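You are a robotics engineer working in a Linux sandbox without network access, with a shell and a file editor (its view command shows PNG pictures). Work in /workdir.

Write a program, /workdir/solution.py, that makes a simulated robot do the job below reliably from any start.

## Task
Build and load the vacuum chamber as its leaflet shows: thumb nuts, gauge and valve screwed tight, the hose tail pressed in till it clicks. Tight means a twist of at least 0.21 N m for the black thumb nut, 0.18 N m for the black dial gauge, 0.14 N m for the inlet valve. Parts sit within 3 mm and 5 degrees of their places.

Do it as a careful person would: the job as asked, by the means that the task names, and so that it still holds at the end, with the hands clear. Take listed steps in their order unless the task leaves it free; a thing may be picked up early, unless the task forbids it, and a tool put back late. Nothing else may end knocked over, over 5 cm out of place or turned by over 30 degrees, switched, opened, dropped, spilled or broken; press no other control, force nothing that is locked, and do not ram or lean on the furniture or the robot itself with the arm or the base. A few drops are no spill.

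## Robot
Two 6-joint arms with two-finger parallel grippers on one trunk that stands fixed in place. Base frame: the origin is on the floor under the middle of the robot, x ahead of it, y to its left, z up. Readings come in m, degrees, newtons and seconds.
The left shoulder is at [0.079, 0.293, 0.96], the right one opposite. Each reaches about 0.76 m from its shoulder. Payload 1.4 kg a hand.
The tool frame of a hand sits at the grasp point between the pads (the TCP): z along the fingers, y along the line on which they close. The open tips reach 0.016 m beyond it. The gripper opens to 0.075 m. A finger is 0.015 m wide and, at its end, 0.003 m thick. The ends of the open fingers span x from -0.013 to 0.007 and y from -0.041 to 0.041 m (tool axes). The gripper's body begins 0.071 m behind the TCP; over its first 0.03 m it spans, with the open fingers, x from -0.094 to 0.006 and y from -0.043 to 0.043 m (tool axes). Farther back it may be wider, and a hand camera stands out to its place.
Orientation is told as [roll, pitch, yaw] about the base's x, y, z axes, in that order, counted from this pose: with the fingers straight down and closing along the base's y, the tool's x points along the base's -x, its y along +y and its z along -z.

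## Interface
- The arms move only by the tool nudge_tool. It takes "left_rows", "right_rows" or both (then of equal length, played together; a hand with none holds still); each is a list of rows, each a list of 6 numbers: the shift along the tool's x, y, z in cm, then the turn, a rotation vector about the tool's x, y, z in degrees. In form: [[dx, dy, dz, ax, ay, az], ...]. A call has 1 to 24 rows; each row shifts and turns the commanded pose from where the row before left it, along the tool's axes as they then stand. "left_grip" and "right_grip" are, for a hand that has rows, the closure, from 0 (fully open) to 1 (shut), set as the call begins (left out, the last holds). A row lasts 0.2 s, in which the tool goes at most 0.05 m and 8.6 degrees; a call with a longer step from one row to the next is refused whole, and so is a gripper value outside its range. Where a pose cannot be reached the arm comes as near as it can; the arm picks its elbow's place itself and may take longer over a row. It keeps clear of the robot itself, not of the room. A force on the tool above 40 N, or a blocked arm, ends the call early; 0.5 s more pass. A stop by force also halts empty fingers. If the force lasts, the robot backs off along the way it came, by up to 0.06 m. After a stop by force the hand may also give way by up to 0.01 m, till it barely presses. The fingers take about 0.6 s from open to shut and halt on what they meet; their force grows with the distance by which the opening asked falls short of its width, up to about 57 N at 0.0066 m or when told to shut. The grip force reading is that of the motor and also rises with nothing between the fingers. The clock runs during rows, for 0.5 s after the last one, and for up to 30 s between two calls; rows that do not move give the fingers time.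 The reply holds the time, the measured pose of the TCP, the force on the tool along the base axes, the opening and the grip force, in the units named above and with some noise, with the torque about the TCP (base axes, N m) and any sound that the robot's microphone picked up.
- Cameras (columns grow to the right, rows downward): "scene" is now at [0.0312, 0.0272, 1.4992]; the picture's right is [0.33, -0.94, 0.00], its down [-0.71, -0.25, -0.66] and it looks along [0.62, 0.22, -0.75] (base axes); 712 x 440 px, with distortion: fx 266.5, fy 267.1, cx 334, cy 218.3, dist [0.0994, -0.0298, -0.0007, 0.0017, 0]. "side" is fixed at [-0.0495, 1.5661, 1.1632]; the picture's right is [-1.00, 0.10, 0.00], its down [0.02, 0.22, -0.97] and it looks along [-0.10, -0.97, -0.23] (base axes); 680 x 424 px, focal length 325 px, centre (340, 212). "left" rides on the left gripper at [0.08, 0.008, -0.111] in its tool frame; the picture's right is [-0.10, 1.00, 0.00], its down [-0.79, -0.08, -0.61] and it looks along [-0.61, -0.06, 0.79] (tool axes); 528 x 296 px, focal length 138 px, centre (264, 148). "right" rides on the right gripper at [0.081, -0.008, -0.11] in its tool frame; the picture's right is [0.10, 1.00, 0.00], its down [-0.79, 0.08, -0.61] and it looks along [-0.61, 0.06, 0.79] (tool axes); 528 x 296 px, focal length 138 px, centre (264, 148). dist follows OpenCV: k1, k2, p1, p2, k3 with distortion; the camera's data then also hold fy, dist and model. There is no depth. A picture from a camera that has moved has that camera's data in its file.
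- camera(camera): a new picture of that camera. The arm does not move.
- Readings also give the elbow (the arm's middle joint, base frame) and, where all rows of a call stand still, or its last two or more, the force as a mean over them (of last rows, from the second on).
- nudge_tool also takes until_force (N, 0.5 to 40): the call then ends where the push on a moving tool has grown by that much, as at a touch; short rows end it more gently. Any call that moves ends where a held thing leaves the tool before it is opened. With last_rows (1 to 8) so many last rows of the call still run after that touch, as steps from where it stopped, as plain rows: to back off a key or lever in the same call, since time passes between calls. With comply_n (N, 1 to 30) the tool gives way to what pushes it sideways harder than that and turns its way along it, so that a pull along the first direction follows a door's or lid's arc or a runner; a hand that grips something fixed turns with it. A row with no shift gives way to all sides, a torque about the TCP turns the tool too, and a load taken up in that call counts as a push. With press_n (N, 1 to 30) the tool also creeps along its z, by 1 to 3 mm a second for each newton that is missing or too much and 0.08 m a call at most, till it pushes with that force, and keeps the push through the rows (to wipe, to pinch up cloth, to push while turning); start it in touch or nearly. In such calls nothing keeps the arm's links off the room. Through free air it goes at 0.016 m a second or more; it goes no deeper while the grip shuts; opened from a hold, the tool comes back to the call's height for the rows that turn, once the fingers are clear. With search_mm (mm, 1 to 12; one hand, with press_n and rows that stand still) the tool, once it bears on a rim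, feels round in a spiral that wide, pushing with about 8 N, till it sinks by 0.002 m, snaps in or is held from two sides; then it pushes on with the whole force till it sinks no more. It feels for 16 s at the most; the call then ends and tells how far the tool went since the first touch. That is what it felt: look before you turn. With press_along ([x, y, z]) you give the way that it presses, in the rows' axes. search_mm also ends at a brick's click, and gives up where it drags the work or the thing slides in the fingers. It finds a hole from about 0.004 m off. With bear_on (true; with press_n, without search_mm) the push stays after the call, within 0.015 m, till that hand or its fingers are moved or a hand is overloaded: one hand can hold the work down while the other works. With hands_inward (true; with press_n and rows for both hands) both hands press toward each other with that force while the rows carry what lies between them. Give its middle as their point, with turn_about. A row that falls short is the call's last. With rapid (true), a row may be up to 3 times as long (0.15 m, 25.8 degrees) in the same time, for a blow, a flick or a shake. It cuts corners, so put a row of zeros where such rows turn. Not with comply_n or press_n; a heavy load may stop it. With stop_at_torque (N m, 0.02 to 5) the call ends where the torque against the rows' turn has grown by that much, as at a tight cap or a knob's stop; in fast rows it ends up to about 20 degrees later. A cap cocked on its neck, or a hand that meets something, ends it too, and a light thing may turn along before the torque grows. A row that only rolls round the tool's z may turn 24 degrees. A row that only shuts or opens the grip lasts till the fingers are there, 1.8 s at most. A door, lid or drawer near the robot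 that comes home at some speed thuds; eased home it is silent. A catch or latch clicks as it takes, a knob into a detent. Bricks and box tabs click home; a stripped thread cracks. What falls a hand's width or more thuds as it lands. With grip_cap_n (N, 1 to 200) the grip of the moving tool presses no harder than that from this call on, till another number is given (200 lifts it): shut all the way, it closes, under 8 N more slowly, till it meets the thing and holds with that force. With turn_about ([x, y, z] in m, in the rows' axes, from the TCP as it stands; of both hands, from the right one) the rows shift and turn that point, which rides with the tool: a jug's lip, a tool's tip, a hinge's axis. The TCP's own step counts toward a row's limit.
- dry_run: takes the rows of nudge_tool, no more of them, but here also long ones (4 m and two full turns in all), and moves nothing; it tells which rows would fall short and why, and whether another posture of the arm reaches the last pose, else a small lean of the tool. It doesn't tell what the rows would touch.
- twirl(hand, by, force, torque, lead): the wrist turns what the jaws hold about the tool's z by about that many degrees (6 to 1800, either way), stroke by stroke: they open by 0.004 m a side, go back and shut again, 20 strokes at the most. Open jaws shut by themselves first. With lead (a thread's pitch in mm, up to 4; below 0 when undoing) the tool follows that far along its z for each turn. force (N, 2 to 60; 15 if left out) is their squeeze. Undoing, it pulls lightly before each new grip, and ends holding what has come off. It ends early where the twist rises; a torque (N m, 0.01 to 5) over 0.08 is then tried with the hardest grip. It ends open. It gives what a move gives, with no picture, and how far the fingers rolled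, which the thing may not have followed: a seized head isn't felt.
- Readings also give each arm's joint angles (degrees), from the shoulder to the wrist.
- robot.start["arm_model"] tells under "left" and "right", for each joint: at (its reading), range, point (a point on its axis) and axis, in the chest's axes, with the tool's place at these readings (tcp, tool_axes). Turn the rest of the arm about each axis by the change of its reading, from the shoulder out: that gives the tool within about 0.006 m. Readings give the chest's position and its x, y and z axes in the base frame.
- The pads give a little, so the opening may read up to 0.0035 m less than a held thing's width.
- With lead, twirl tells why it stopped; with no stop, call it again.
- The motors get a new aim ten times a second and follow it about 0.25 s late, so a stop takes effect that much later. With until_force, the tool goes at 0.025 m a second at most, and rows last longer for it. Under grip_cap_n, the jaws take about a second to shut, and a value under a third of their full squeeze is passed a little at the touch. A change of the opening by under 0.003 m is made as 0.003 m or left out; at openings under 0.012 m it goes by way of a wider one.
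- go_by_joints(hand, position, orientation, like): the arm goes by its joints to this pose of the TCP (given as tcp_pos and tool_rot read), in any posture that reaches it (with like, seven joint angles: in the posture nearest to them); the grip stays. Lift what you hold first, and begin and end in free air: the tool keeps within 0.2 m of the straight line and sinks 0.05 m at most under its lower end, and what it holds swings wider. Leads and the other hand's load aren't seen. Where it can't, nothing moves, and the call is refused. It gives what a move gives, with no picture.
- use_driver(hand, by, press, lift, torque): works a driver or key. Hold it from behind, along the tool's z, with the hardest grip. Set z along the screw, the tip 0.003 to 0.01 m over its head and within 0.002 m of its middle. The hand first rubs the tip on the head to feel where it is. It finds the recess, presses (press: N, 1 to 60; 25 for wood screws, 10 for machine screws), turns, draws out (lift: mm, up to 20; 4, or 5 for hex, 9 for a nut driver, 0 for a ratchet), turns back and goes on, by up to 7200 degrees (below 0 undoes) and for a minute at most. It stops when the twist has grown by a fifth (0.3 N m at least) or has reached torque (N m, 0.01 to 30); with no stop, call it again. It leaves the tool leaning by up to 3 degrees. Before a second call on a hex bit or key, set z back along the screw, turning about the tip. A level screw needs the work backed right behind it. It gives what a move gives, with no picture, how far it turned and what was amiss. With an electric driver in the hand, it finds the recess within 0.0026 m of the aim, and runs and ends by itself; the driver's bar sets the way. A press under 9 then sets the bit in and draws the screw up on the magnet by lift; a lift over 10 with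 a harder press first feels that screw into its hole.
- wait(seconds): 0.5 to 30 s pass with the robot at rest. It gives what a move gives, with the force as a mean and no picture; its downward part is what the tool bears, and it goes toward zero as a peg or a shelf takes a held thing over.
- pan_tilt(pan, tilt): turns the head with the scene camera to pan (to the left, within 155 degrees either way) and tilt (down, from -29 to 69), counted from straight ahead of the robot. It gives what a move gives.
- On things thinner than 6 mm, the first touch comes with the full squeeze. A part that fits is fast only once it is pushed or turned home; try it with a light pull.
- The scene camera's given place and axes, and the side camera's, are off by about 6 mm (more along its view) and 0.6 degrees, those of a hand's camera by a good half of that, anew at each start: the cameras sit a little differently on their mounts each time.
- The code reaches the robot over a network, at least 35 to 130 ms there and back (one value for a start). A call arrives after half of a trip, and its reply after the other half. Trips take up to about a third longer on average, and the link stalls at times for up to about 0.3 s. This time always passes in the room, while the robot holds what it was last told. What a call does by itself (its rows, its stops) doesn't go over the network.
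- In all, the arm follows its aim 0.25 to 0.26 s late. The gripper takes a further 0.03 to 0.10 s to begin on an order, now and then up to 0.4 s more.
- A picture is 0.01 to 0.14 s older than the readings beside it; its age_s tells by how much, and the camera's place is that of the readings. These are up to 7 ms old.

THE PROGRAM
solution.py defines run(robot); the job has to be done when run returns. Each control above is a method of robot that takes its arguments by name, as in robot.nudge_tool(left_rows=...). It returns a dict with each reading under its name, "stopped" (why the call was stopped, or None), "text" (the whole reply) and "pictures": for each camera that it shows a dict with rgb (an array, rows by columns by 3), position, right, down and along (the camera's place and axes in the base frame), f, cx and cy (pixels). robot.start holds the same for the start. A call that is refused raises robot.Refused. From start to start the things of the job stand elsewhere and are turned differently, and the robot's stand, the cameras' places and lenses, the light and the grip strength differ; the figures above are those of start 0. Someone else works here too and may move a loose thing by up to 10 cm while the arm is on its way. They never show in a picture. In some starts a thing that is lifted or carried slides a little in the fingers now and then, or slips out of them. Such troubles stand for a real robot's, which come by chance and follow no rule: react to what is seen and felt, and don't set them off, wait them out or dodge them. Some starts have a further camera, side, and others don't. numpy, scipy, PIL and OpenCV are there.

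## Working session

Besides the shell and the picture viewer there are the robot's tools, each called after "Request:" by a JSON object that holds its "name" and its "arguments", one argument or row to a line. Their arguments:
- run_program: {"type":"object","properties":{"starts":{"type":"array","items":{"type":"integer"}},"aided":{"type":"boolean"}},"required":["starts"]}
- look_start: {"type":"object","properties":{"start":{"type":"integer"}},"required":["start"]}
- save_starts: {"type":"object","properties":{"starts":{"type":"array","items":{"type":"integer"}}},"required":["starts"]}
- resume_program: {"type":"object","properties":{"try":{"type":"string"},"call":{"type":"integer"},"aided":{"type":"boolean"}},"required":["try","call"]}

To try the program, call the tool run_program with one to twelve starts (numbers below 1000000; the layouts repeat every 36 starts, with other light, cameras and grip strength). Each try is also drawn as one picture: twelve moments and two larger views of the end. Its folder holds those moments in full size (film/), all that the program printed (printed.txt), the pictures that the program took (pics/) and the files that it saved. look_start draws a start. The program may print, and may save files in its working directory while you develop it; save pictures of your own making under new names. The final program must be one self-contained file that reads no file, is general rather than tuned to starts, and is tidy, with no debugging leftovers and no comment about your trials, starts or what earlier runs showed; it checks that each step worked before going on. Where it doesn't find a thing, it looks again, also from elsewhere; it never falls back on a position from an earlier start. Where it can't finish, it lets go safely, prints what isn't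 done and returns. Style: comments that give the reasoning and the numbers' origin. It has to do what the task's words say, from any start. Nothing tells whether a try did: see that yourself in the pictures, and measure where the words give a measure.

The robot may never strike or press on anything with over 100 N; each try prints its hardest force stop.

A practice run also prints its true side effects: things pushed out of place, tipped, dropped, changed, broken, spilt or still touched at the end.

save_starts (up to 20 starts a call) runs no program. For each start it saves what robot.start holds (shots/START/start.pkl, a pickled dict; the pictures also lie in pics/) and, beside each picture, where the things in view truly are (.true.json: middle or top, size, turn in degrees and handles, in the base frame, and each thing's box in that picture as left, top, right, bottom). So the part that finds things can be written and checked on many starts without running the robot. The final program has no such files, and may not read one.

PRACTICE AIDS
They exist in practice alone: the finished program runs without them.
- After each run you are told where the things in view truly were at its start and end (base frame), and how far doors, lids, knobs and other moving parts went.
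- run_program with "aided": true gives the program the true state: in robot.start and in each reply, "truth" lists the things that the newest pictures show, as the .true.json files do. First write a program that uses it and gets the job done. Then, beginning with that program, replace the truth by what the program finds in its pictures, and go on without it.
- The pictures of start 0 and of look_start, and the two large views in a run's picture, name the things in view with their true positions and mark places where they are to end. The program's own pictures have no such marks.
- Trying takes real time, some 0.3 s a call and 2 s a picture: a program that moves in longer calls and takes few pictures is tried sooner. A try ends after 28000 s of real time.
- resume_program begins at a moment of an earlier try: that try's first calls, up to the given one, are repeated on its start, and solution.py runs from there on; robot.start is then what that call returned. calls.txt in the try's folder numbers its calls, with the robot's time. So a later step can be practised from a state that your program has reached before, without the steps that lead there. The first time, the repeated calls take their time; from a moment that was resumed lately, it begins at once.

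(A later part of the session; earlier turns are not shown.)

```bash
cd /workdir && cat src/i_cell.py src/ib_seeking.py
```

```text
# ---------------------------------------------------------------------------
# The robot at its table: looking, getting about, and keeping track of the things.
# ---------------------------------------------------------------------------

# Places for the left hand's camera, mirrored for the right: TCP, then heading, lean and roll in degrees.
# They differ in every joint, so that each joint's offset shows, and stay 7 cm over the rods.
SURVEY = [((0.30, 0.42, 0.99), 5, 10, 0), ((0.47, 0.44, 0.98), -20, 30, 15), ((0.50, 0.22, 0.98), -25, 28, -20),
          ((0.36, 0.22, 0.98), -55, 20, -35), ((0.33, 0.13, 0.99), 10, 20, 25), ((0.45, 0.05, 0.99), -35, 42, 0),
          ((0.27, 0.26, 0.97), -30, 5, 10)]
PARKED = ((0.24, 0.56, 1.06), 55, 25, 0)  # out of the head camera's way
WORKSPACE = (0.15, -0.45), (0.92, 0.72)
HEAD_TURNS = [(4, 55), (22, 50), (-16, 50)]  # pan and tilt; the first shows the whole workspace
COUNTS = {"nut": 3}


class Missing(Failed):
    def __init__(self, thing):
        super().__init__(f"the {thing.kind} is not where it was")
        self.thing = thing


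class Cell:
    def __init__(self, robot):
        self.link = Link(robot)
        self.arms = [Arm(self.link, side) for side in ("left", "right")]
        self.things, self.gains, self.head_error, self.random = [], {}, np.eye(4), np.random.default_rng(0)
        self.front = self.left_end = None  # the table's edges
        self.first_views = []

    def all(self, kind):
        return [thing for thing in self.things if thing.kind == kind]

    def one(self, kind):
        return self.all(kind)[0]

    def other(self, arm):
        return self.arms[arm is self.arms[0]]

    def standing(self, but=()):
        return [t for t in self.things if t not in but and all(t is not arm.held for arm in self.arms)]

    # ----- getting about

    def posture(self, arm, place):
        at, *angles = place
        heading, lean, roll = np.array(angles) * DEG * [arm.chain.sign, 1, arm.chain.sign]
        return arm.chain.solve(pose(hand_axes(heading, lean, roll), np.array(at) * [1, arm.chain.sign, 1]))

    def go(self, arm, q, pace=0.03, may_park=True):
        """Go round the things with a wide margin; failing that, with the other arm parked, or with a narrow one.

        A load is kept well over the table, where it can be taken up again if it slips.
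        """
        arm.realign()
        for margin in (0.018, 0.018, 0.008) if may_park else (0.018, 0.008):
            least_x = self.front + 0.08 if arm.held and margin > 0.01 else -np.inf
            path = Space(arm, self.standing(), self.other(arm)).route(arm.q, q, arm.opening, margin, least_x)
            if path is not None:
                return arm.follow(arm.timed(path, pace))
            note("  no way", arm.side, margin)  #dev
            if may_park:
                self.park(self.other(arm))
        raise Failed(f"no clear way for the {arm.side} arm")

    def park(self, arm):
        q = self.posture(arm, PARKED)
        if norm(q - arm.q) > 10 * DEG:
            self.go(arm, q, 0.035, False)

    def make_room(self, arm, postures):
        """Park the other arm if it stands near these postures."""
        other = self.other(arm)
        if Space(other, [], arm, postures).clearance(other.q, other.opening) < 0.012:
            self.park(other)

    # ----- looking

    def look(self, arm=None):
        """A picture from a hand's camera, or else from the head's."""
        if arm:
            view = arm.look()
        else:
            view = View(self.link.call("camera", camera="scene")["pictures"]["scene"])
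            view.T = view.T @ self.head_error
        view.balance(self.gains.get(arm.side if arm else "scene", np.ones(3)))
        view.hands = [(hand_solids(a.opening, a.chain.sign), a.tool) for a in self.arms if a is not arm]
        return view

    def look_over(self, turn_number=0):
        for arm in self.arms:
            if not arm.held:
                self.park(arm)
        pan, tilt = HEAD_TURNS[turn_number]
        self.link.call("pan_tilt", pan=pan, tilt=tilt)
        return self.look()

    def hiding(self, *but):
        """The things that may stand between a camera and a part."""
        for arm in self.arms:
            if arm.held:
                arm.held.T = arm.part
        return [(t.solids, t.T) for t in self.things if t not in but and t.solids
                and any(norm(t.T[:2, 3] - b.T[:2, 3]) < 0.2 for b in but)]

    def fit(self, views, thing, spread, T=None, reaches=(4, 3, 2, 1.5, 1.5), start=None):
        return Fit(views, thing.solids, thing.T if T is None else T, spread, self.hiding(thing), reaches, start)

    def sight(self, view, thing, T, doubt, rise, yaw):
        """The best fit of a resting part that may lie up to `doubt` beside T, `rise` mm higher and `yaw` degrees round."""
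        spread, fits = level_spread(T, (5, 5, rise, 0.4, 0.4, yaw)), []
        for start in (turned(T, way * yaw * DEG * EZ) for way in (0, 1, -1)):
            if all(fit.match < 0.6 * thing.plainness for fit in fits):
                outline = Outline(view, thing.solids, start, self.hiding(thing))
                slides = [outline.best_slide(start, doubt)[0], 0 * EX] if len(outline.at) > 5 else [0 * EX]
                fits += [self.fit([view], thing, spread, shifted(start, by), (3, 3, 2, 1.5, 1.5)) for by in slides]
        return max(fits, key=lambda fit: fit.match)

    def set_pose(self, thing, T):
        """Take over a part's place and yaw, for it and all that is built on it or lies on it."""
        change = flat(*T[:2, 3], 0, yaw_of(T @ inverse(thing.T))) @ inverse(flat(*thing.T[:2, 3]))
        for other in self.things:
            if other is thing or {"base": other.fitted, "tray": other.on_tray}.get(thing.kind):
                other.T = change @ other.T

    def anchored(self, view, main):
        """Correct a view's pose so that it shows the base or the tray as known; returns the correction.

        In their places they match by 0.5 to 0.95.
        """
        parts = [t for t in self.things if (t.on_tray if main.kind == "tray" else t.fitted and t.kind == "lid")]
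        solids, others, fits = joined(main, parts), self.hiding(main, *parts), []
        start = inverse(view.arm.corrections.get(main.kind, np.eye(4))) @ main.T
        spread = (3, 3, 3, 0.5, 0.5, 0.5) if main.kind == "base" else (5, 5, 2, 0.4, 0.4, 1.5)
        for reaches in ((5, 4, 3, 2, 1.5, 1.5), (3, 2, 1.5, 1.5)):
            fits.append(Fit([view], solids, main.T, spread, others, reaches, start))
            start = pose(main.T[:3, :3], fits[0].T[:3, 3])  # the shiny rods can hold a fit at a wrong turn
        outline = Outline(view, solids, main.T, others)
        if max(fit.match for fit in fits) < 0.5 and len(outline.at) > 5:  # far out, an arm may be a centimetre off
            right, down = outline.best_shift(12)[0] / view.f
            start = view.T @ pose(turn((-down, right, 0))) @ inverse(view.T) @ main.T
            far = Fit([view], solids, main.T, spread, others, (3, 2, 1.5, 1.5), start)
            fits += [far] * all(far.match > fit.match + 0.15 for fit in fits)
        fit = max(fits, key=lambda fit: fit.match)
        correction = view.arm.corrections[main.kind] = main.T @ inverse(fit.T) if fit.match > 0.4 else np.eye(4)
        note("    anchor", view.arm.side, (fit.T[:3, 3] - main.T[:3, 3]) * 1000, turn_vector(fit.T @ inverse(main.T)) / DEG, fit.match, fit.seen)  #dev
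        if fit.match < (0.3 if main.kind == "base" else 0.43) - 0.1 * main.sought and fit.seen > 0.3:
            raise Missing(main)
        view.T = correction @ view.T
        return correction

    def watch(self, arm, points, camera, postures=None, steep=False, sought=None):
        """Put a hand's camera where it sees these points well, across the line of sight of another camera,
        and clear of the other arm in its postures. Tells whether it got there."""
        worker, middle, count = self.other(arm), points.mean(0), 6000
        around_z, up, far, aside, lean, roll = self.random.uniform(
            [-180 * DEG, 10 * DEG, 0.10, -60 * DEG, 20 * DEG, -25 * DEG],
            [180 * DEG, 50 * DEG, 0.32, 60 * DEG, 85 * DEG, 25 * DEG], (count, 6)).T
        up, lean = up + steep * 30 * DEG, lean - steep * 20 * DEG
        poses = np.tile(np.eye(4), (count, 1, 1))
        poses[:, :3, :3] = about(2, around_z + np.pi + aside) @ about(1, -lean) @ about(2, roll) @ FINGERS_DOWN
        poses[:, :3, 3] = (middle + far[:, None] * (about(2, around_z) @ about(1, -up))[..., 0]
                           - poses[:, :3, :3] @ arm.mount[:3, 3])
        q = np.vstack([arm.q, arm.chain.solve(poses)])
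        stay = np.arange(len(q)) == 0
        able = arm.room(q) > 3 * DEG
        q, stay = q[able], stay[able]
        cameras = arm.chain.tool(q) @ arm.mount
        seen = (points - cameras[:, None, :3, 3]) @ cameras[:, :3, :3]
        slopes = seen[..., :2] / np.maximum(seen[..., 2:], 0.01)
        # The picture spans slopes of 1.9 by 1.07; its own fingers fill the half with y over 0.
        inside = (np.abs(slopes[..., 0]) < 1.7) & (slopes[..., 1] > -0.98) & (slopes[..., 1] < -0.08)
        sight, other_sight = (unit(middle - T[..., :3, 3]) for T in (cameras, camera))
        merit = inside.mean(1) ** 2 * norm(np.cross(sight, other_sight)) / (norm(seen.mean(1)) + 0.05) * (1 + 0.3 * stay)
        some = np.argsort(-merit)[:500]
        clearance = Space(arm, self.standing(), worker, postures).clearance(q[some], arm.opening)
        some = some[clearance > 0.015][:80]
        tool = worker.tool if postures is None else worker.chain.tool(postures[0])
        hiding = [(hand_solids(worker.opening, worker.chain.sign), tool)] + [
            (t.solids, t.T) for t in self.standing([sought])
            if t.kind in ("base", "tray", "lid", "gauge", "valve", "blank", "sinker") and norm(t.T[:2, 3] - middle[:2]) < 0.25]
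        for k in some:
            merit[k] *= unhidden(points, cameras[k, :3, 3], hiding).mean()
        for k in sorted(some, key=lambda k: -merit[k])[:5]:
            try:
                note("  watch", merit[k], stay[k], (cameras[k, :3, 3] - middle) * 1000)  #dev
                if not stay[k]:
                    self.go(arm, q[k], may_park=False)
                return bool(merit[k] > 0.3)
            except Failed:
                continue
        return False

    # ----- the first look round

    def survey(self):
        # Until the things are found, all up to the rods' height counts as taken.
        self.things = [Thing("unknown", np.eye(4), [box((170, 900), (-900, 900), (700, 915))])]
        views = [self.look_over()]
        for arm in self.arms:
            for place in SURVEY:
                self.go(arm, self.posture(arm, place), 0.035)
                views.append(self.look(arm))
            self.park(arm)
        self.take_stock(views)

    def take_stock(self, views):
        for arm in (None, *self.arms):
            own = [view for view in views if view.arm is arm]
            gains = wood_gains(own, grid(np.arange(0.36, 0.66, 0.01), np.arange(-0.1, 0.5, 0.01), TABLE))
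            self.gains[arm.side if arm else "scene"] = gains
            for view in own:
                view.balance(gains)
        calibration = Calibration(self.arms, views)
        self.head_error = calibration.head_error
        self.find_parts(views)
        level = [thing for thing in self.things if thing.kind not in ("tube", "tray")]
        calibration.level(level, [TABLE + PAINT[thing.kind][0] * MM for thing in level])
        self.head_error = calibration.head_error
        for thing in self.things:
            T = flat(*thing.T[:2, 3], TABLE + PAINT[thing.kind][0] * MM, yaw_of(thing.T))
            thing.T = Fit(nearest_views(views, T), thing.solids, T, (6, 6, 0.3, 0.05, 0.05, 3), self.hiding(thing),
                          reaches=(5, 4, 3, 2, 1.5, 1.5)).T
        tray, gasket, lid = self.one("tray"), self.one("black gasket"), self.one("lid")
        self.things += [*tray_parts(tray), Thing("clutter", tray.T), Thing("battens", flat(*gasket.T[:2, 3], TABLE)),
                        Thing("stand", flat(*lid.T[:2, 3], TABLE, yaw_of(lid.T)))]
        self.first_views, (self.front, self.left_end) = views, table_edges(views[0])

    def find_parts(self, views):
        front, left_end = table_edges(views[0])
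        found, table = [], ((front, WORKSPACE[0][1]), (WORKSPACE[1][0], left_end))
        for kind in PAINT:
            count = COUNTS.get(kind, 1)
            known = found + [part for tray in found if tray.kind == "tray" for part in tray_parts(tray)]
            fits = search(views, kind, *table, known, count)
            for turn_number in range(1, len(HEAD_TURNS)):
                if len(fits) < count:
                    fits = search([self.look_over(turn_number)] + views[1:], kind, *table, known, count)
            for view in views[1:]:
                if len(fits) < count:
                    fits += search([view] + [v for v in views if v is not view], kind, *table,
                                   known + [Thing(kind, fit.T) for fit in fits], count - len(fits))
            if len(fits) < count:
                raise Failed(f"the {kind} was not found")
            found += [Thing(kind, fit.T) for fit in fits]
        self.things = found


# ---------------------------------------------------------------------------
# Finding a part again after it has fallen or has been moved. What differs from the first
# pictures, and has its colours, tells where to look; two close pictures tell how it lies.
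# ---------------------------------------------------------------------------

HUES = {**{kind: paint[0][0] for kind, (_, paint) in PAINT.items()},
        **dict.fromkeys(("washer", "sinker", "lid"), "haze grey white"),
        "blank": "brass red", "ring": "blue grey", "nut": "black brass",
        "base": "blue grey white", "tube": "haze grey wood",
        "valve": "brass red grey", "gauge": "black white grey brass", "tail": "brass red"}


def hue_share(view, kind, pixels):
    view.shares = view.shares or colour_shares(view)
    return sample(sum(view.shares[name] for name in HUES[kind].split()), pixels) * view.usable(pixels)


def changes(view, before, places):
    """How surely the places look different in two pictures; a pixel's shift between them doesn't count."""
    now, then = sample(view.colour, view.project(places)), before.project(places)
    low, high = (sample(spread(before.colour, np.ones((3, 3))), then) for spread in (cv2.erode, cv2.dilate))
    differs = norm(np.maximum(np.maximum(low - now, now - high), 0) * [1, 2, 2])
    return np.where(before.usable(then), np.minimum(differs / 10, 1), 0.5)


def cheapest(places, costs, apart):
    """Costs and places, the cheapest first, no two nearer than `apart`."""
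    costs = costs.copy()
    while costs.min() < np.inf:
        place = places[costs.argmin()]
        yield costs.min(), place
        costs[norm(places - place) < apart] = np.inf


def reach_to(arm, points):
    return norm(points[..., :2] - arm.chain.root[:2])


class Seeking(Cell):
    def nearer_arm(self, thing):
        return min(self.arms, key=lambda arm: reach_to(arm, thing.T[:3, 3]))

    def on_floor(self, places, known):
        """The places brought to what a part would lie on there: the table, or a wide, flat thing."""
        places = places * [1, 1, 0] + TABLE * EZ
        for thing in known:
            if thing.kind in ("tray", "base", "lid", "battens", "stand"):
                plate = thing.body[0]
                over = plate.sideways(apply(inverse(thing.T), places)[..., :2]) < 0
                places[..., 2] = np.maximum(places[..., 2], over * (thing.T[2, 3] + plate.high))
        return places

    def lookouts(self):
        """Ever new pictures of the table: from the head, then from the hands."""
        yield self.look_over()
        behind = self.one("base").T[:3, 3] + 0.12 * EX  # what the chamber hides from the head
        for arm in self.arms:
            if self.watch(arm, behind + around(30, 0) * MM, pose(at=behind + EX), steep=True):
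                yield self.look(arm)
        for turn_number in range(1, len(HEAD_TURNS)):
            yield self.look_over(turn_number)
        for arm, place in itertools.product(self.arms, SURVEY[::2]):
            with contextlib.suppress(Failed):
                self.go(arm, self.posture(arm, place), 0.035)
                yield self.look(arm)

    def sightings(self, view, thing, lost_at):
        """The likeliest places of a lost part in a picture."""
        known, (low, high) = self.standing([thing]), WORKSPACE
        xs, ys = (np.arange(a, b, 3 * MM) for a, b in zip((self.front, low[1]), (high[0], self.left_end)))
        floor = self.on_floor(grid(xs, ys, 0).reshape(len(ys), len(xs), 3), known)
        places = floor + max(thing.size.min() / 2, 2 * MM) * EZ
        before = min(self.first_views, key=lambda first: norm(first.T[:3, 3] - view.T[:3, 3]))
        odds = changes(view, before, places) * hue_share(view, thing.kind, view.project(places))
        odds[odds > 0.1] *= unhidden(places[odds > 0.1], view.T[:3, 3], [(t.solids, t.T) for t in known] + view.hands)
        # A blot of the part's own size counts; a wider one is something else.
        width = thing.size.max() / 2.5 / (3 * MM)
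        odds = (cv2.GaussianBlur(odds, (0, 0), width) - cv2.GaussianBlur(odds, (0, 0), 3 * width)).ravel()
        floor = floor.reshape(-1, 3)
        costs = np.where(odds > 0.03, -odds / (1 + (norm(floor - lost_at) / 0.2) ** 2), np.inf)
        found = list(itertools.islice(cheapest(floor, costs, 0.6 * thing.size.max() + 12 * MM), 3))
        note("  sightings", [(round(cost, 2), np.round(place * 1000)) for cost, place in found])  #dev
        return [place for cost, place in found if cost < 0.4 * found[0][0]]

    def can_lie(self, thing, T, filling):
        """Whether a part, given by points that fill it, would rest on something at T, and not inside anything."""
        points, known = apply(T, filling), [t for t in self.standing([thing]) if t.kind != "unknown"]
        gaps = np.array([points[:, 2] - TABLE] + [t.distance(points, 10 * MM) for t in known])
        inside = gaps[[True] + [bool(t.solids) for t in known]].min(0) < -3 * MM
        twins = [norm(apply(t.T, t.middle) - apply(T, t.middle)) for t in known if t.kind == thing.kind]
        return gaps.min() < 6 * MM and inside.mean() < 0.25 and min(twins, default=1) > np.median(thing.size) / 2

    def lying_fit(self, views, thing, place, last):
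        """How a part lies near a place, if not as it did `last`: (how well that matches, its pose)."""
        def near(T, to=place, within=25 * MM + thing.size.max() / 2):
            return norm((apply(T, thing.middle) - to)[:2]) < within

        former, filling = [last, thing.taken_from[0]], self.random.uniform(*thing.bounds, (2000, 3))
        filling = filling[thing.distance(apply(thing.T, filling), MM) < 0]
        others, starts = self.hiding(thing), list(filter(near, former))
        for rest in thing.rests() + [turn(tilt * DEG * EY) for tilt in (25, 50, 72) if thing.kind == "blank"]:
            slid = []
            for T in thing.laid_out(rest, place, 15 * DEG):
                outline = Outline(views[0], thing.solids, T, others)
                if len(outline.at) > 5:
                    shift, merit = outline.best_slide(T, 10 * MM + thing.size.max() / 3)
                    slid.append((merit, shifted(T, shift)))
            starts += [T for _, T in sorted(slid, key=lambda start: -start[0])[:4]]
        if thing.kind == "tray":  # its outline is the same either way round
            starts = [T for T in starts if T[:3, 0] @ last[:3, 0] > 0]

        def rated(T, propped):
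            """Each edge found speaks for a pose and each missing one against; a propped pose needs more."""
            spread = level_spread(T, (6, 6, 6, 10, 10, 10) if propped else (5, 5, 1.5, 1, 1, 8))
            fit = Fit(views, thing.solids, T, spread, others, (7, 5, 3, 2, 1.5, 1.5)[not propped:])
            outlines = [o for o in (Outline(view, thing.solids, fit.T, others) for view in views) if len(o.at)]
            if fit.seen < 0.3 or not outlines or not near(fit.T) or not self.can_lie(thing, fit.T, filling):
                return -np.inf, 0.0, T
            hue = np.hstack([hue_share(o.view, thing.kind, o.at + 1.5 * o.normals) for o in outlines]).mean()
            seen = sum(len(o.at) / o.whole for o in outlines) / len(views)
            match = fit.match / np.sqrt(thing.plainness) * min(hue / 0.4, 1) * min(seen / 0.4, 1)
            return (match - 0.3 - 0.1 * propped) * sum(o.weights.sum() for o in outlines), match, fit.T

        fits = [rated(T, propped) for T in starts for propped in (False, True)]
        for attempt in range(27):  # shake the best three, ever less
            T = sorted(fits, key=lambda fit: -fit[0])[attempt % 3][2] @ pose(at=thing.middle)
            shake = self.random.normal(0, np.repeat([5 * MM, 16 * DEG], 3)) * (1 - attempt / 27)
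            fits.append(rated(T @ nudged(shake) @ pose(at=-thing.middle), True))
        self.all_fits = fits  #dev
        _, match, T = max(fits, key=lambda fit: fit[0])
        if not any(near(T, apply(old, thing.middle), thing.size.max() / 2) for old in former):
            # Edges that were there from the start belong to something else.
            before = Fit(nearest_views(self.first_views, T, 3)[1:], thing.solids, T, (3, 3, 2, 1, 1, 1), reaches=(2, 1.5))
            match -= max(before.match - 0.15, 0)
        return match, T

    def keep_off(self, thing, place, radius):
        """While a part is sought, the hands stay over the height that it may have near a place."""
        height = max(15 * MM, *(np.ptp(thing.corners @ rest[2]) for rest in thing.rests()))
        room = Round((thing.size.max() / 2 + radius) / MM, (-400, height / MM))
        self.things = self.things + [Thing("unknown", flat(*place), [room])]

    def inspect(self, thing, place, last):
        """The same, from two close pictures taken across each other."""
        points, views = place + around(thing.size.max() / 2 + 10 * MM, 10 * MM), []
        nearer = min(self.arms, key=lambda arm: reach_to(arm, place))
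        if norm((apply(last, thing.middle) - place)[:2]) > MM or apply(last, thing.corners)[:, 2].min() > place[2] + 15 * MM:
            thing.T = thing.laid_out(np.eye(3), place)[0]
        self.keep_off(thing, place, 15 * MM)
        for arm in (nearer, nearer, self.other(nearer), self.other(nearer)):
            if len(views) < 2:
                with contextlib.suppress(Failed):
                    self.park(self.other(arm))
                if self.watch(arm, points, views[0].T if views else pose(at=place + EX), steep=True, sought=thing):
                    views.append(self.look(arm))
        return self.lying_fit(views, thing, place, last) if views else (0.0, last)

    def best_find(self, thing):
        """The same for the best of the places where a part may have got to."""
        last, lost_at = thing.T, self.on_floor(apply(thing.T, thing.middle), self.standing([thing]))
        best, tried, known = (0.0, last), [], self.things
        self.keep_off(thing, np.r_[lost_at[:2], TABLE], 0.1)
        self.things += [Thing("unknown", last, thing.body)] * (thing.fitted or thing.on_tray)
        sightings = (place for view in self.lookouts() for place in self.sightings(view, thing, lost_at))
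        try:
            for place in itertools.chain([lost_at], sightings):
                if all(norm(place - other) > 10 * MM for other in tried[1:]):
                    best = max(best, self.inspect(thing, place, last), key=lambda found: found[0])
                    tried.append(place)
                    note("  inspected", thing.kind, place * 1000, best[0], fmt(best[1]))  #dev
                    stayed = norm(apply(best[1], thing.middle) - apply(last, thing.middle)) < 3.5 * MM
                    if best[0] > (0.5 if stayed else 0.68 - 0.03 * len(tried)) or len(tried) > 9:
                        break
        finally:
            self.things, thing.T = known, last
        return best[0], thing.right_way_up(best[1])

    def locate(self, thing):
        """Search for a part. One that was built in counts as there unless it is plainly seen elsewhere."""
        last, (match, T) = thing.T, self.best_find(thing)
        shift = apply(T, thing.middle) - apply(last, thing.middle)
        least = (4 if thing.kind == "lid" else 7) * DEG  # off its stand, the lid leans on the boss under it
        tipped = tilt_of(inverse(T) @ last) > np.clip(6 * MM / thing.size.max(), least, 20 * DEG)
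        as_before = abs(shift[2]) < 3.5 * MM and not tipped and not toppled(last)
        seated, thing.sought = thing.on_tray or thing.fitted, True
        if match < (0.6 if seated else 0.45) or (seated and as_before and norm(shift) < 3.5 * MM):
            return
        thing.on_tray = thing.fitted = False
        if as_before:
            self.set_pose(thing, T)
        else:
            thing.T = T
```

```bash
cd /workdir && cat src/j_grips.py src/l_arranging.py
```

```text
# ---------------------------------------------------------------------------
# Grips. The fingers close level on an upright part; the hand may lean about that line,
# which lengthens its reach. About 20 degrees suits the slant of the fingertips best.
# ---------------------------------------------------------------------------

PAD = np.array([(x, 0, z) for z in np.arange(-15, 16.1, 0.5) for x in np.arange(-9, 6.1, 0.5)
                if x > -6 - 1.1 * (16 - z)]) * MM
LEANS = np.array([0, 6, 12, 18, 24, 30, 36, 42, 47, 52]) * DEG
BOTH_WAYS = (0, 180)

# kind: [(where on the part, directions of closing, width there, height of the fingertips and of the
#         top of the faces they grip, how much worse this grip is than the best)], in mm and degrees
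PINCHES = {
    "base": [(45 * np.array([np.cos(a * DEG), np.sin(a * DEG)]), (a, a + 180), 2.6, 14.5, 25.6, 0)
             for a in range(0, 360, 10)],
    "black gasket": [((54.2, 0), BOTH_WAYS, 11.3, tip, 4, cost) for tip, cost in ((-1.5, 0), (0.9, 3))],
    "red gasket": [((53.3, 0), BOTH_WAYS, 13, 2, 10, 0)],
    "tube": [((51.4, 0), BOTH_WAYS, 5.2, 88, 110, 0)],
    "cradle": [((x, 0), (90,), 30, 10, 20, (x / 20) ** 2) for x in (-31, -20, 0, 20, 31)] + [
        ((x, 0), (0,), 2.4, 15.5, 20, 5) for x in (-36.3, 36.3)],
    "blank": [((0, 0), (0,), 20, 58, 80, 0), ((0, 0), (0,), 20, 66, 80, 1)],
    "sinker": [((0, 0), (90,), 30, 3, 12, 0)] + [((0, 0), range(0, 180, 15), 13, 14, 24, 1)],
    "lid": [(at, range(30, 360, 60), 26, 8, 16, 0) for at in PORTS.values()],
    "washer": [((0, 0), (0,), 22, -3.5, 2, 0), ((0, 0), (0,), 22, 0.9, 2.9, 8)],
    "nut": [((0, 0), (0,), 30, 3, 15, 0)],
    "ring": [((0, 0), (0,), 20, -1.5, 3, 0), ((0, 0), (0,), 20, 0.9, 3.9, 8)],
    "valve": [((0, 0), range(0, 360, 20), 19, 31.5, 43.7, 0)],
    "gauge": [((0, 0), (90, 270), 22, 40, 62, 0)],
    "tail": [((0, 0), (0,), 8, 13.5, 30, 0)],
}
# Further pinches for a part that has toppled: (middle, line of closing, width)
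GIRTHS = {"blank": [((0, 0, z), EX, 20) for z in (12, 40)], "gauge": [((0, 0, 42), EX, 52)],
          "cradle": [((x, 0, 10), EZ, 20) for x in (12, 32)],
          "sinker": [((22, y, 6), EZ, 12) for y in (-9, 9)] + [((28, 0, 6), EY, 30), ((0, 0, 23), EX, 13)],
          "nut": [((0, 0, 7.7), EZ, 15.4)], "valve": [((0, 0, 16.3), EZ, 54.7)], "tail": [((0, 0, 11), EZ, 44)]}
SIDE_ROOM, SEAT_ROOM = 8 * MM, 4 * MM  # between each open finger and the part: to take it, and to let it go
STEEPEST_PINCH = 0.65  # sine of its line's slope; any steeper, one finger is under the part


class Grip:
    """The tool's pose T in a part's axes, with the pads' touching part centred on `at`."""

    def __init__(self, at, across, lean, width, tip, top, cost=0.0):
        R = hand_axes(across - np.pi / 2, lean)
        pad = PAD @ R.T
        height = tip * MM - pad[:, 2].min()
        touching = pad[pad[:, 2] + height < top * MM].mean(0)
        self.T = pose(R, np.r_[np.array(at) * MM - touching[:2], height])
        self.lean, self.width, self.tip = lean, width * MM, tip * MM
        self.span = self.width  # what the fingers have to pass on their way down
        self.cost, self.rough = cost + abs(lean - 20 * DEG) / (30 * DEG), False


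def grips_for(kind):
    leans = [*LEANS, 60 * DEG, 68 * DEG] if kind == "tube" else LEANS  # on a lower part, the camera would meet the table
    return [Grip(at, across * DEG, lean, *rest) for at, directions, *rest in PINCHES[kind]
            for across in directions for lean in leans]


def toppled_grips(thing, T):
    """Grips on a part that lies at T, along those of its pinches that are not too steep.

    Taken with the hand leaned far back, it comes upright as the hand leans forward.
    """
    pinches = [(np.r_[at, (tip + top) / 2], turn(across * DEG * EZ)[:, 0], width, cost)
               for at, directions, width, tip, top, cost in PINCHES[thing.kind] for across in directions if across < 180]
    grips, seen = [], set()
    for U, (at, line, width, cost), way in itertools.product(
            thing.alike(T), pinches + [(*girth, 2) for girth in GIRTHS.get(thing.kind, [])], (1, -1)):
        line, side = way * U[:3, :3] @ line, unit(np.cross(EZ, way * U[:3, :3] @ line))
        frame = pose(np.column_stack([line, side, np.cross(line, side)]), apply(U, np.array(at) * MM))
        if abs(line[2]) < (STEEPEST_PINCH if thing.symmetry else 0.1) and frame.round(3).tobytes() not in seen:
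            seen.add(frame.round(3).tobytes())
            for lean, depth in itertools.product([*-LEANS[1:8], *LEANS], (3, 7)):
                grip = Grip((0, 0), 0, lean, width, -depth, depth, cost + 2 / depth + 3 * abs(line[2]))
                grip.T, grip.rough = inverse(T) @ frame @ grip.T, True
                grip.span += round(2 * abs(line[2])) * 14 * MM
                grips.append(grip)
    return grips


def upright_ways(arm, poses, rise):
    """Joint angles (..., 5, 6) along the straight way up from tool poses."""
    poses = np.repeat(poses[..., None, :, :], 5, -3)
    poses[..., 2, 3] += rise * np.array([0, 0.2, 0.45, 0.7, 1])
    return arm.chain.solve(poses)


def way_costs(space, poses, rise, opening):
    """How poor each tool pose is, with the way up from it: inf if it is unreachable or in something."""
    q = upright_ways(space.arm, poses, rise)
    room = space.arm.room(q).min(-1)
    costs = np.full(room.shape, np.inf)
    able = np.argwhere((room > 1.5 * DEG) & (np.abs(poses[..., 2, 1]) < STEEPEST_PINCH))
    for first in range(0, len(able), 100):
        some = tuple(able[first:first + 100].T)
        # Leaned farther than it ever has to for reach, the hand is hard to steer.
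        lean = np.arctan2(-poses[some][:, 2, 0], -poses[some][:, 2, 2])
        crowding = space.crowding(q[some], opening).max(-1) + (np.maximum(lean - LEANS[-1], 0) / (8 * DEG)) ** 2
        # The wrist's sideways joint is best near its middle: there its small steps move the tip level.
        sideways = (q[some][:, 0, 4] - 90 * DEG) / (35 * DEG)
        stretched = np.maximum(52 * DEG - q[some][:, 0, 2], 0) / (14 * DEG)  # a nearly straight elbow creeps
        costs[some] = np.where(crowding < 12, crowding + 8 * DEG / room[some] + sideways ** 2 + stretched ** 2, np.inf)
    return costs


def overhangs(things):
    """The room under the fitted lid: a hand can't come down into it."""
    rim = SHAPES["lid"][0][0].corners / MM
    return [Thing("overhang", t.T, [Prism(rim, (-130, 0))]) for t in things if t.kind == "lid" and t.fitted]


class Plan:
    """Which arm takes a part with which grip, and the part's pose at each end."""

    def __init__(self, cost, arm=None, grip=None, poses=None):
        self.cost, self.arm, self.grip, self.poses = cost, arm, grip, poses


def best_plan(arms, thing, ends, grips=None):
    """`ends` are (the poses that the part may have there, rise, room beside the fingers, things around)."""
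    first, best = ends[0][0][0], Plan(np.inf)
    grips = grips or (toppled_grips(thing, first) if toppled(first) else grips_for(thing.kind))
    for arm, span in itertools.product(arms, {grip.span for grip in grips}):
        some = [grip for grip in grips if grip.span == span]
        costs, chosen = np.array([grip.cost for grip in some]), []
        for poses, rise, side_room, things in ends:
            live, tools = costs < best.cost, np.array(poses) @ np.array([grip.T for grip in some])[:, None]
            each = np.full(tools.shape[:2], np.inf)
            each[live] = way_costs(Space(arm, things + overhangs(things)), tools[live], rise, span + 2 * side_room)
            for side, axes in thing.missed * (not chosen):  # after a miss, try the other hand, or turn it by 18 degrees
                each += (side == arm.side) * (1 + 2 * (np.sum(tools[..., :3, :3] * axes, (-2, -1)) > 2.9))
            costs, chosen = costs + each.min(1), chosen + [np.array(poses)[each.argmin(1)]]
        if costs.min() < best.cost:
            best = Plan(costs.min(), arm, some[costs.argmin()], [poses[costs.argmin()] for poses in chosen])
    return best


# ---------------------------------------------------------------------------
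# Arranging the table. The arms can circle a screw only within about 0.52 m of their
# shoulders, so the base is drawn near first, and parts in its way are set aside.
# ---------------------------------------------------------------------------

BASE_RADIUS = 88 * MM
DRAG_ROOM = 5 * MM  # between the open fingers and the base's spigot
BOTHER = {"nut": 1.0, "cradle": 1.0, "sinker": 1.0, "tube": 3.0}  # of setting a part aside; the rest stay put


def segment_distance(points, start, ends):
    """The least level distance of any of the points from each way from `start` to one of `ends`."""
    ways, points = (ends - start)[:, None, :2], (points - start)[:, :2]
    share = np.clip(np.sum(points * ways, -1) / (np.sum(ways * ways, -1) + 1e-12), 0, 1)
    return norm(points - share[..., None] * ways).min(1)


class Arranging(Handling):
    def free_spots(self, thing, arms, reserved):
        """Places on the table for a part, roomy and handy for these arms, best first."""
        size = norm(thing.size) / 2 + 5 * MM if toppled(thing.T) else norm(thing.corners[:, :2]).max()
        nearest = max(self.front + size + 0.01, 0.29)  # any nearer, the hand meets the trunk
        spots = grid(np.arange(nearest, 0.68, 0.01), np.arange(-0.3, self.left_end - size, 0.01), TABLE)
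        room = np.min([t.shadow_distance(spots) - 0.2 * t.bounds[1][2]
                       for t in self.standing([thing]) + reserved], 0) - size
        cost = (0.02 / np.clip(room, 1e-6, 0.05)) ** 2 + norm(spots - thing.T[:3, 3]) / 0.25
        cost += np.max([(np.abs(reach_to(arm, spots) - 0.38) / 0.17) ** 3 for arm in arms], 0)
        if thing.kind == "lid":  # only there does it lie level
            yield self.one("stand").T[:3, 3]
        yield from (spot for _, spot in cheapest(spots, np.where(room > 6 * MM, cost, np.inf), 0.04))

    def put_down(self, arm, T):
        way = upright_ways(arm, T @ inverse(arm.in_hand), LIFT)
        self.make_room(arm, way)
        self.go(arm, way[-1], 0.02)
        arm.move(arm.hover(T, 8 * MM))
        arm.swing_to(T[2, 3] + 3 * MM)
        arm.dip(T[2, 3] - 4 * MM)
        self.let_go(arm, shifted(T, (arm.part - T)[:3, 3] * [1, 1, 0]), LIFT + 10 * MM, SIDE_ROOM)

    def lay_by(self, arm):
        """Put the held part down wherever this grip allows."""
        thing, fall = arm.held, 0 if arm.grasp.rough else max(MM - arm.grasp.tip, 0)  # the fingertips may reach under it
        for spot, rest in itertools.product(itertools.islice(self.free_spots(thing, [arm], []), 8), thing.rests()):
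            end = thing.laid_out(rest, spot + fall * EZ, every=True), LIFT, SIDE_ROOM, self.standing()
            plan = best_plan([arm], thing, [end], [arm.grasp])
            if plan.arm:
                self.put_down(arm, plan.poses[0])
                thing.T = lifted(thing.T, -fall)
                return
        raise Failed(f"no free place for the {thing.kind}")

    def set_aside(self, thing, reserved=(), onward=()):
        """Move a loose part to a free place, from where it is easy to take on to the `onward` end.

        A toppled part is righted on the way; failing that, it is laid so that it can be righted next.
        """
        here, moves, rests = self.on_table(thing), [], thing.rests()
        arm = best_plan(self.arms, thing, [here]).arm
        if not arm:
            return self.draw_out(thing)
        arms = [arm] + [best_plan(self.arms, thing, [end]).arm or arm for end in onward]
        own = int(np.argmax([max(rest[2] @ T[2, :3] for T in thing.alike(thing.T)) for rest in rests]))
        rests = rests[own if thing.kind in STEMMED else 0:own + 1]
        for spot in itertools.islice(self.free_spots(thing, arms, list(reserved)), 8):
            for rank, rest in enumerate(rests):
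                unfinished = (tilt_of(rest) / (25 * DEG)) ** 2
                if any(cost < unfinished + 3 for cost, _ in moves):
                    continue
                better = [U for other in rests[:rank] for T in thing.laid_out(other, spot, every=True)
                          for U in (thing.alike(T) if thing.symmetry else [T])]
                ends = [(better, LIFT, SIDE_ROOM, self.standing([thing]))] if better else onward
                for T in thing.laid_out(rest, spot):
                    poses, *there = self.on_table(thing, T)
                    plan = best_plan(self.arms, thing, [here, (thing.alike(T) if thing.symmetry else poses, *there)])
                    if plan.arm:
                        then = best_plan(self.arms, thing, [(poses, *there), *ends]).cost
                        then = then if rest is rests[-1] else min(then, 12)  # a better rest is a gain in any case
                        moves.append((plan.cost + then + unfinished * self.random.uniform(1, 1.2), plan))
            cost, plan = min(moves, key=lambda move: move[0], default=(np.inf, None))
            if cost < np.inf:
                note("ASIDE", thing.kind, plan.arm.side, plan.cost, cost, plan.grip.lean / DEG, fmt(thing.T), fmt(plan.poses[1]))  #dev
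                self.take(plan, thing)
                self.put_down(plan.arm, plan.poses[1])
                return self.locate(thing) if plan.grip.rough else None  # it may have settled otherwise
        raise Failed(f"no free place for the {thing.kind}")

    def slides(self, thing):
        """Level ways on which a part meets nothing, with the cost of taking it at their ends."""
        others, corners = self.standing([thing]), apply(thing.T, thing.corners) + 3 * MM * EZ
        for length, angle in itertools.product((0.04, 0.07, 0.1), np.arange(12) * 30 * DEG):
            way = length * turn(angle * EZ)[:, 0]
            gaps = np.array([[t.distance(corners + share * way, 0.01).min() for t in others]
                             for share in np.linspace(0, 1, 6)])
            if (gaps >= np.minimum(gaps[0], 0.01) - MM).all() and (corners + way)[:, 0].min() > self.front:
                yield best_plan(self.arms, thing, [self.on_table(thing, shifted(thing.T, way))]).cost + length / 0.03, way

    def strokes(self, thing, way):
        """Ways to put the shut fingertips on a part's leading edge and move them by `way`: (cost, arm, postures).

        Rolled on its side, the hand can lean lower than for any grip, and reaches 4 cm farther.
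        """
        middle = apply(thing.T, thing.middle)
        edge = ((apply(thing.T, thing.corners) - middle) @ unit(way)).max()
        inset = 21 * MM if "gasket" in thing.kind else 10 * MM  # rubber clings to the table, so it is hooked by its hole
        column = middle + unit(way) * max(edge - inset, 0) + np.outer(np.arange(60, -60, -1) * MM, EZ)
        touch = column[np.argmax(thing.distance(column, 0.02) < 12 * MM)] - 10 * MM * EZ
        for arm, lean, roll in itertools.product(self.arms, (0, 20, 40, 50, 55, 60, 64), (0, 45, -45, 90, -90)):
            out = touch - arm.chain.root
            axes = hand_axes(np.arctan2(out[1], out[0]), lean * DEG, roll * DEG)
            tools = [pose(axes, touch - FINGER_END * MM * axes[:, 2] + share * way) for share in (0, 0.5, 1)]
            q = upright_ways(arm, np.array(tools), LIFT)
            if arm.room(q).min() > DEG:
                yield Space(arm, self.standing([thing])).crowding(q, 0).max() + 8 * DEG / arm.room(q).min(), arm, q

    def draw_out(self, thing):
        """Slide a part that no hand can take to where one can, pressing on it with 3 N."""
        draws = [(cost + more, arm, q, way) for cost, way in self.slides(thing) if cost < np.inf
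                 for more, arm, q in self.strokes(thing, way) if more < 15]
        if not draws or np.ptp(thing.corners @ thing.T[2, :3]) > 0.06:  # a tall part would topple
            raise Failed(f"neither hand can take the {thing.kind}")
        cost, arm, q, way = min(draws, key=lambda draw: draw[0])
        note("DRAW", thing.kind, arm.side, cost, way * 1000, q[0, 0] / DEG)  #dev
        self.make_room(arm, q.reshape(-1, 6))
        arm.grip(0)
        self.go(arm, q[0, -1])
        arm.move(arm.hover(arm.chain.tool(q[0, 0]), 8 * MM))
        arm.dip(arm.chain.tool(q[0, 0])[2, 3] - 10 * MM)
        note("  touch", (arm.tool - arm.chain.tool(q[0, 0]))[:3, 3] * 1000)  #dev
        arm.move(shifted(arm.tool, way), 0.005, push=pushing(-2 * EZ, *[unit(way) - 3 * EZ] * 4), at=FINGER_END * MM * EZ)
        note("  drawn", (arm.tool - arm.chain.tool(q[0, 0]))[:3, 3] * 1000)  #dev
        thing.T = shifted(thing.T, way)
        arm.rest()
        arm.rise(LIFT)
        self.locate(thing)

    def in_the_way(self, thing, sites):
        """Whether the base would come too near a thing on its way to each site."""
        start = self.one("base").T[:3, 3]
        gap = segment_distance(apply(thing.T, thing.corners), start, np.vstack([start, sites])) - BASE_RADIUS
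        return gap[1:] < min(12 * MM, gap[0] - 1 * MM)

    def sites(self):
        """Places for the base with their costs, the cheapest first."""
        base = self.one("base")
        start = base.T[:3, 3]
        sites = np.vstack([start, grid(np.arange(self.front + 0.095, 0.6, 0.01), np.arange(-0.02, 0.22, 0.01), TABLE)])
        rods = sites[:, None] - start + apply(base.T, np.insert(RODS, 2, 0, axis=1) * MM)
        left, right = (reach_to(arm, rods) for arm in self.arms)
        # One arm has to circle each rod; the right one has to reach the middle with the tray's parts.
        cost = (np.maximum(np.minimum(left, right).max(1) - 0.47, 0) / 0.035) ** 2
        cost += (np.maximum(right.mean(1) - 0.53, 0) / 0.045) ** 2
        drag = 1 + norm(sites - start) / 0.15
        for thing in self.standing([base]):
            drag[self.in_the_way(thing, sites)] += BOTHER.get(thing.kind, np.inf)
        return cheapest(sites, cost + np.r_[0, drag[1:]], 0.025)

    def base_way(self, site):
        base = self.one("base")
        return [Thing("base", shifted(base.T, share * (site - base.T[:3, 3]))) for share in np.linspace(0, 1, 6)]

    def movable(self):
        """The parts that may be set aside; the nuts last, since they find room anywhere."""
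        return sorted((t for t in self.things if t.kind in BOTHER), key=lambda t: (t.kind == "nut", t.T[0, 3]))

    def homeless(self, site):
        """How many parts in the base's way would find no free place."""
        trial, count = copy.copy(self), 0
        trial.things = [copy.copy(thing) for thing in self.things]
        for thing in trial.movable():
            if trial.in_the_way(thing, site):
                spot = next(trial.free_spots(thing, [self.nearer_arm(thing)], self.base_way(site)), None)
                thing.T, count = (thing.T, count + 1) if spot is None else (flat(*spot), count)
        return count

    def clear_way(self, site):
        """Set aside what lies in the base's way, and what would be hard to take once the chamber stands at the site."""
        base, reserved = self.one("base"), self.base_way(site)
        chamber = Thing("chamber", flat(*site), [Round(86, (0, ROD_TOP))])
        for thing in self.movable():
            now, then = (best_plan(self.arms, thing, [(*self.on_table(thing)[:3], around_it)]).cost
                         for around_it in (self.standing(), self.standing([base]) + [reserved[-1], chamber]))
            if self.in_the_way(thing, site) or (then > now + 3 and list(self.free_spots(thing, self.arms, reserved))):
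                self.persist(thing, lambda: self.set_aside(thing, reserved))

    def drag_plan(self, site):
        base = self.one("base")
        way, grips, stages = site - base.T[:3, 3], grips_for("base"), self.base_way(site)
        things = [t for t in self.standing([base]) if not self.in_the_way(t, site)]
        for grip in grips:  # a pull that misses the middle twists the grip
            miss = norm(np.cross(unit(way), base.T[:3, :3] @ grip.T[:3, 3] * [1, 1, 0]))
            grip.cost = (grip.cost + miss / 0.025) * len(stages) / 2
        return best_plan(self.arms, base, [([t.T], APPROACH["base"], DRAG_ROOM, things + [t]) for t in stages], grips)

    def drag_base(self, site):
        """Slide the base by the wall of its spigot; it is too heavy to lift, and moves at about 15 N."""
        base, plan = self.one("base"), self.drag_plan(site)
        if not plan.arm:
            raise Failed("no way to draw the base near")
        note("DRAG", plan.arm.side, plan.cost, plan.grip.lean / DEG, (site - base.T[:3, 3]) * 1000, base.T[:3, :3] @ plan.grip.T[:3, 3] * 1000)  #dev
        self.reach_for(plan, base, DRAG_ROOM)
        self.close_on(plan.arm, base, plan.grip)
        try:
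            self.pull(plan.arm, base, site - base.T[:3, 3])
        finally:
            plan.arm.rest(3)
            plan.arm.grip(plan.grip.width + 2 * DRAG_ROOM)
            plan.arm.rise(APPROACH["base"])
        self.find_again(base, plan.arm, 15 * MM)

    def pull(self, arm, thing, way):
        """Go `way` in short stretches; the force is raised while the hand lags, and eased while it leads."""
        start, in_hand = arm.tool, inverse(arm.tool) @ thing.T
        middle, count = apply(in_hand, 20 * MM * EZ), int(norm(way) / 0.015) + 1
        last, push = np.zeros(6), np.r_[13 * unit(way), 0, 0, 0]
        for k in range(count):
            here, there = (shifted(start, way * share / count) for share in (k, k + 1))
            arm.follow(arm.timed(arm.line(there, here), 0.004), push=[last, push], at=middle)
            self.set_pose(thing, arm.tool @ in_hand)
            lag, twist = apply(there, middle) - apply(arm.tool, middle), turn_vector(there @ inverse(arm.tool))[2]
            note("    pull", push, lag * 1000, twist / DEG, arm.opening * 1000)  #dev
            last, push = push, push + np.r_[250 * lag[:2], 0, 0, 0, 5 * twist]
            if norm(push[:2]) > 28 or arm.opening < 1 * MM:
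                raise Failed(f"the {thing.kind} does not follow the hand")

    def measure_base(self):
        """Fit the base anew from both hands: all that follows is measured against it."""
        base, views = self.one("base"), []
        for arm in self.arms:
            out = unit((base.T[:3, 3] - arm.chain.root) * [1, 1, 0])
            axes = hand_axes(np.arctan2(out[1], out[0]), 35 * DEG)
            q = arm.chain.solve(pose(axes, base.T[:3, 3] - 0.07 * out + 0.21 * EZ))
            if arm.room(q) > 2 * DEG:
                self.make_room(arm, q[None])
                self.go(arm, q)
                views.append(self.look(arm))
        # It may have slid in the fingers; a centimetre off, its round rims still match by 0.35.
        starts = (base.T @ flat(x * MM, y * MM, 0, yaw * DEG) for x, y, yaw in itertools.product(*[(0, -12, 12)] * 2, (0, -8, 8)))
        fits = [self.fit(views, base, (6, 6, 1, 0.3, 0.3, 3), T, (5, 4, 3, 2, 1.5, 1.5)) for T in starts]
        fit = max(fits, key=lambda fit: fit.match + 0.05 * (fit is fits[0]))
        note("BASE", fmt(base.T), fmt(fit.T), fit.match)  #dev
        if fit.match < (0.35 if base.sought else 0.5):
            raise Missing(base)
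        self.set_pose(base, fit.T)
```

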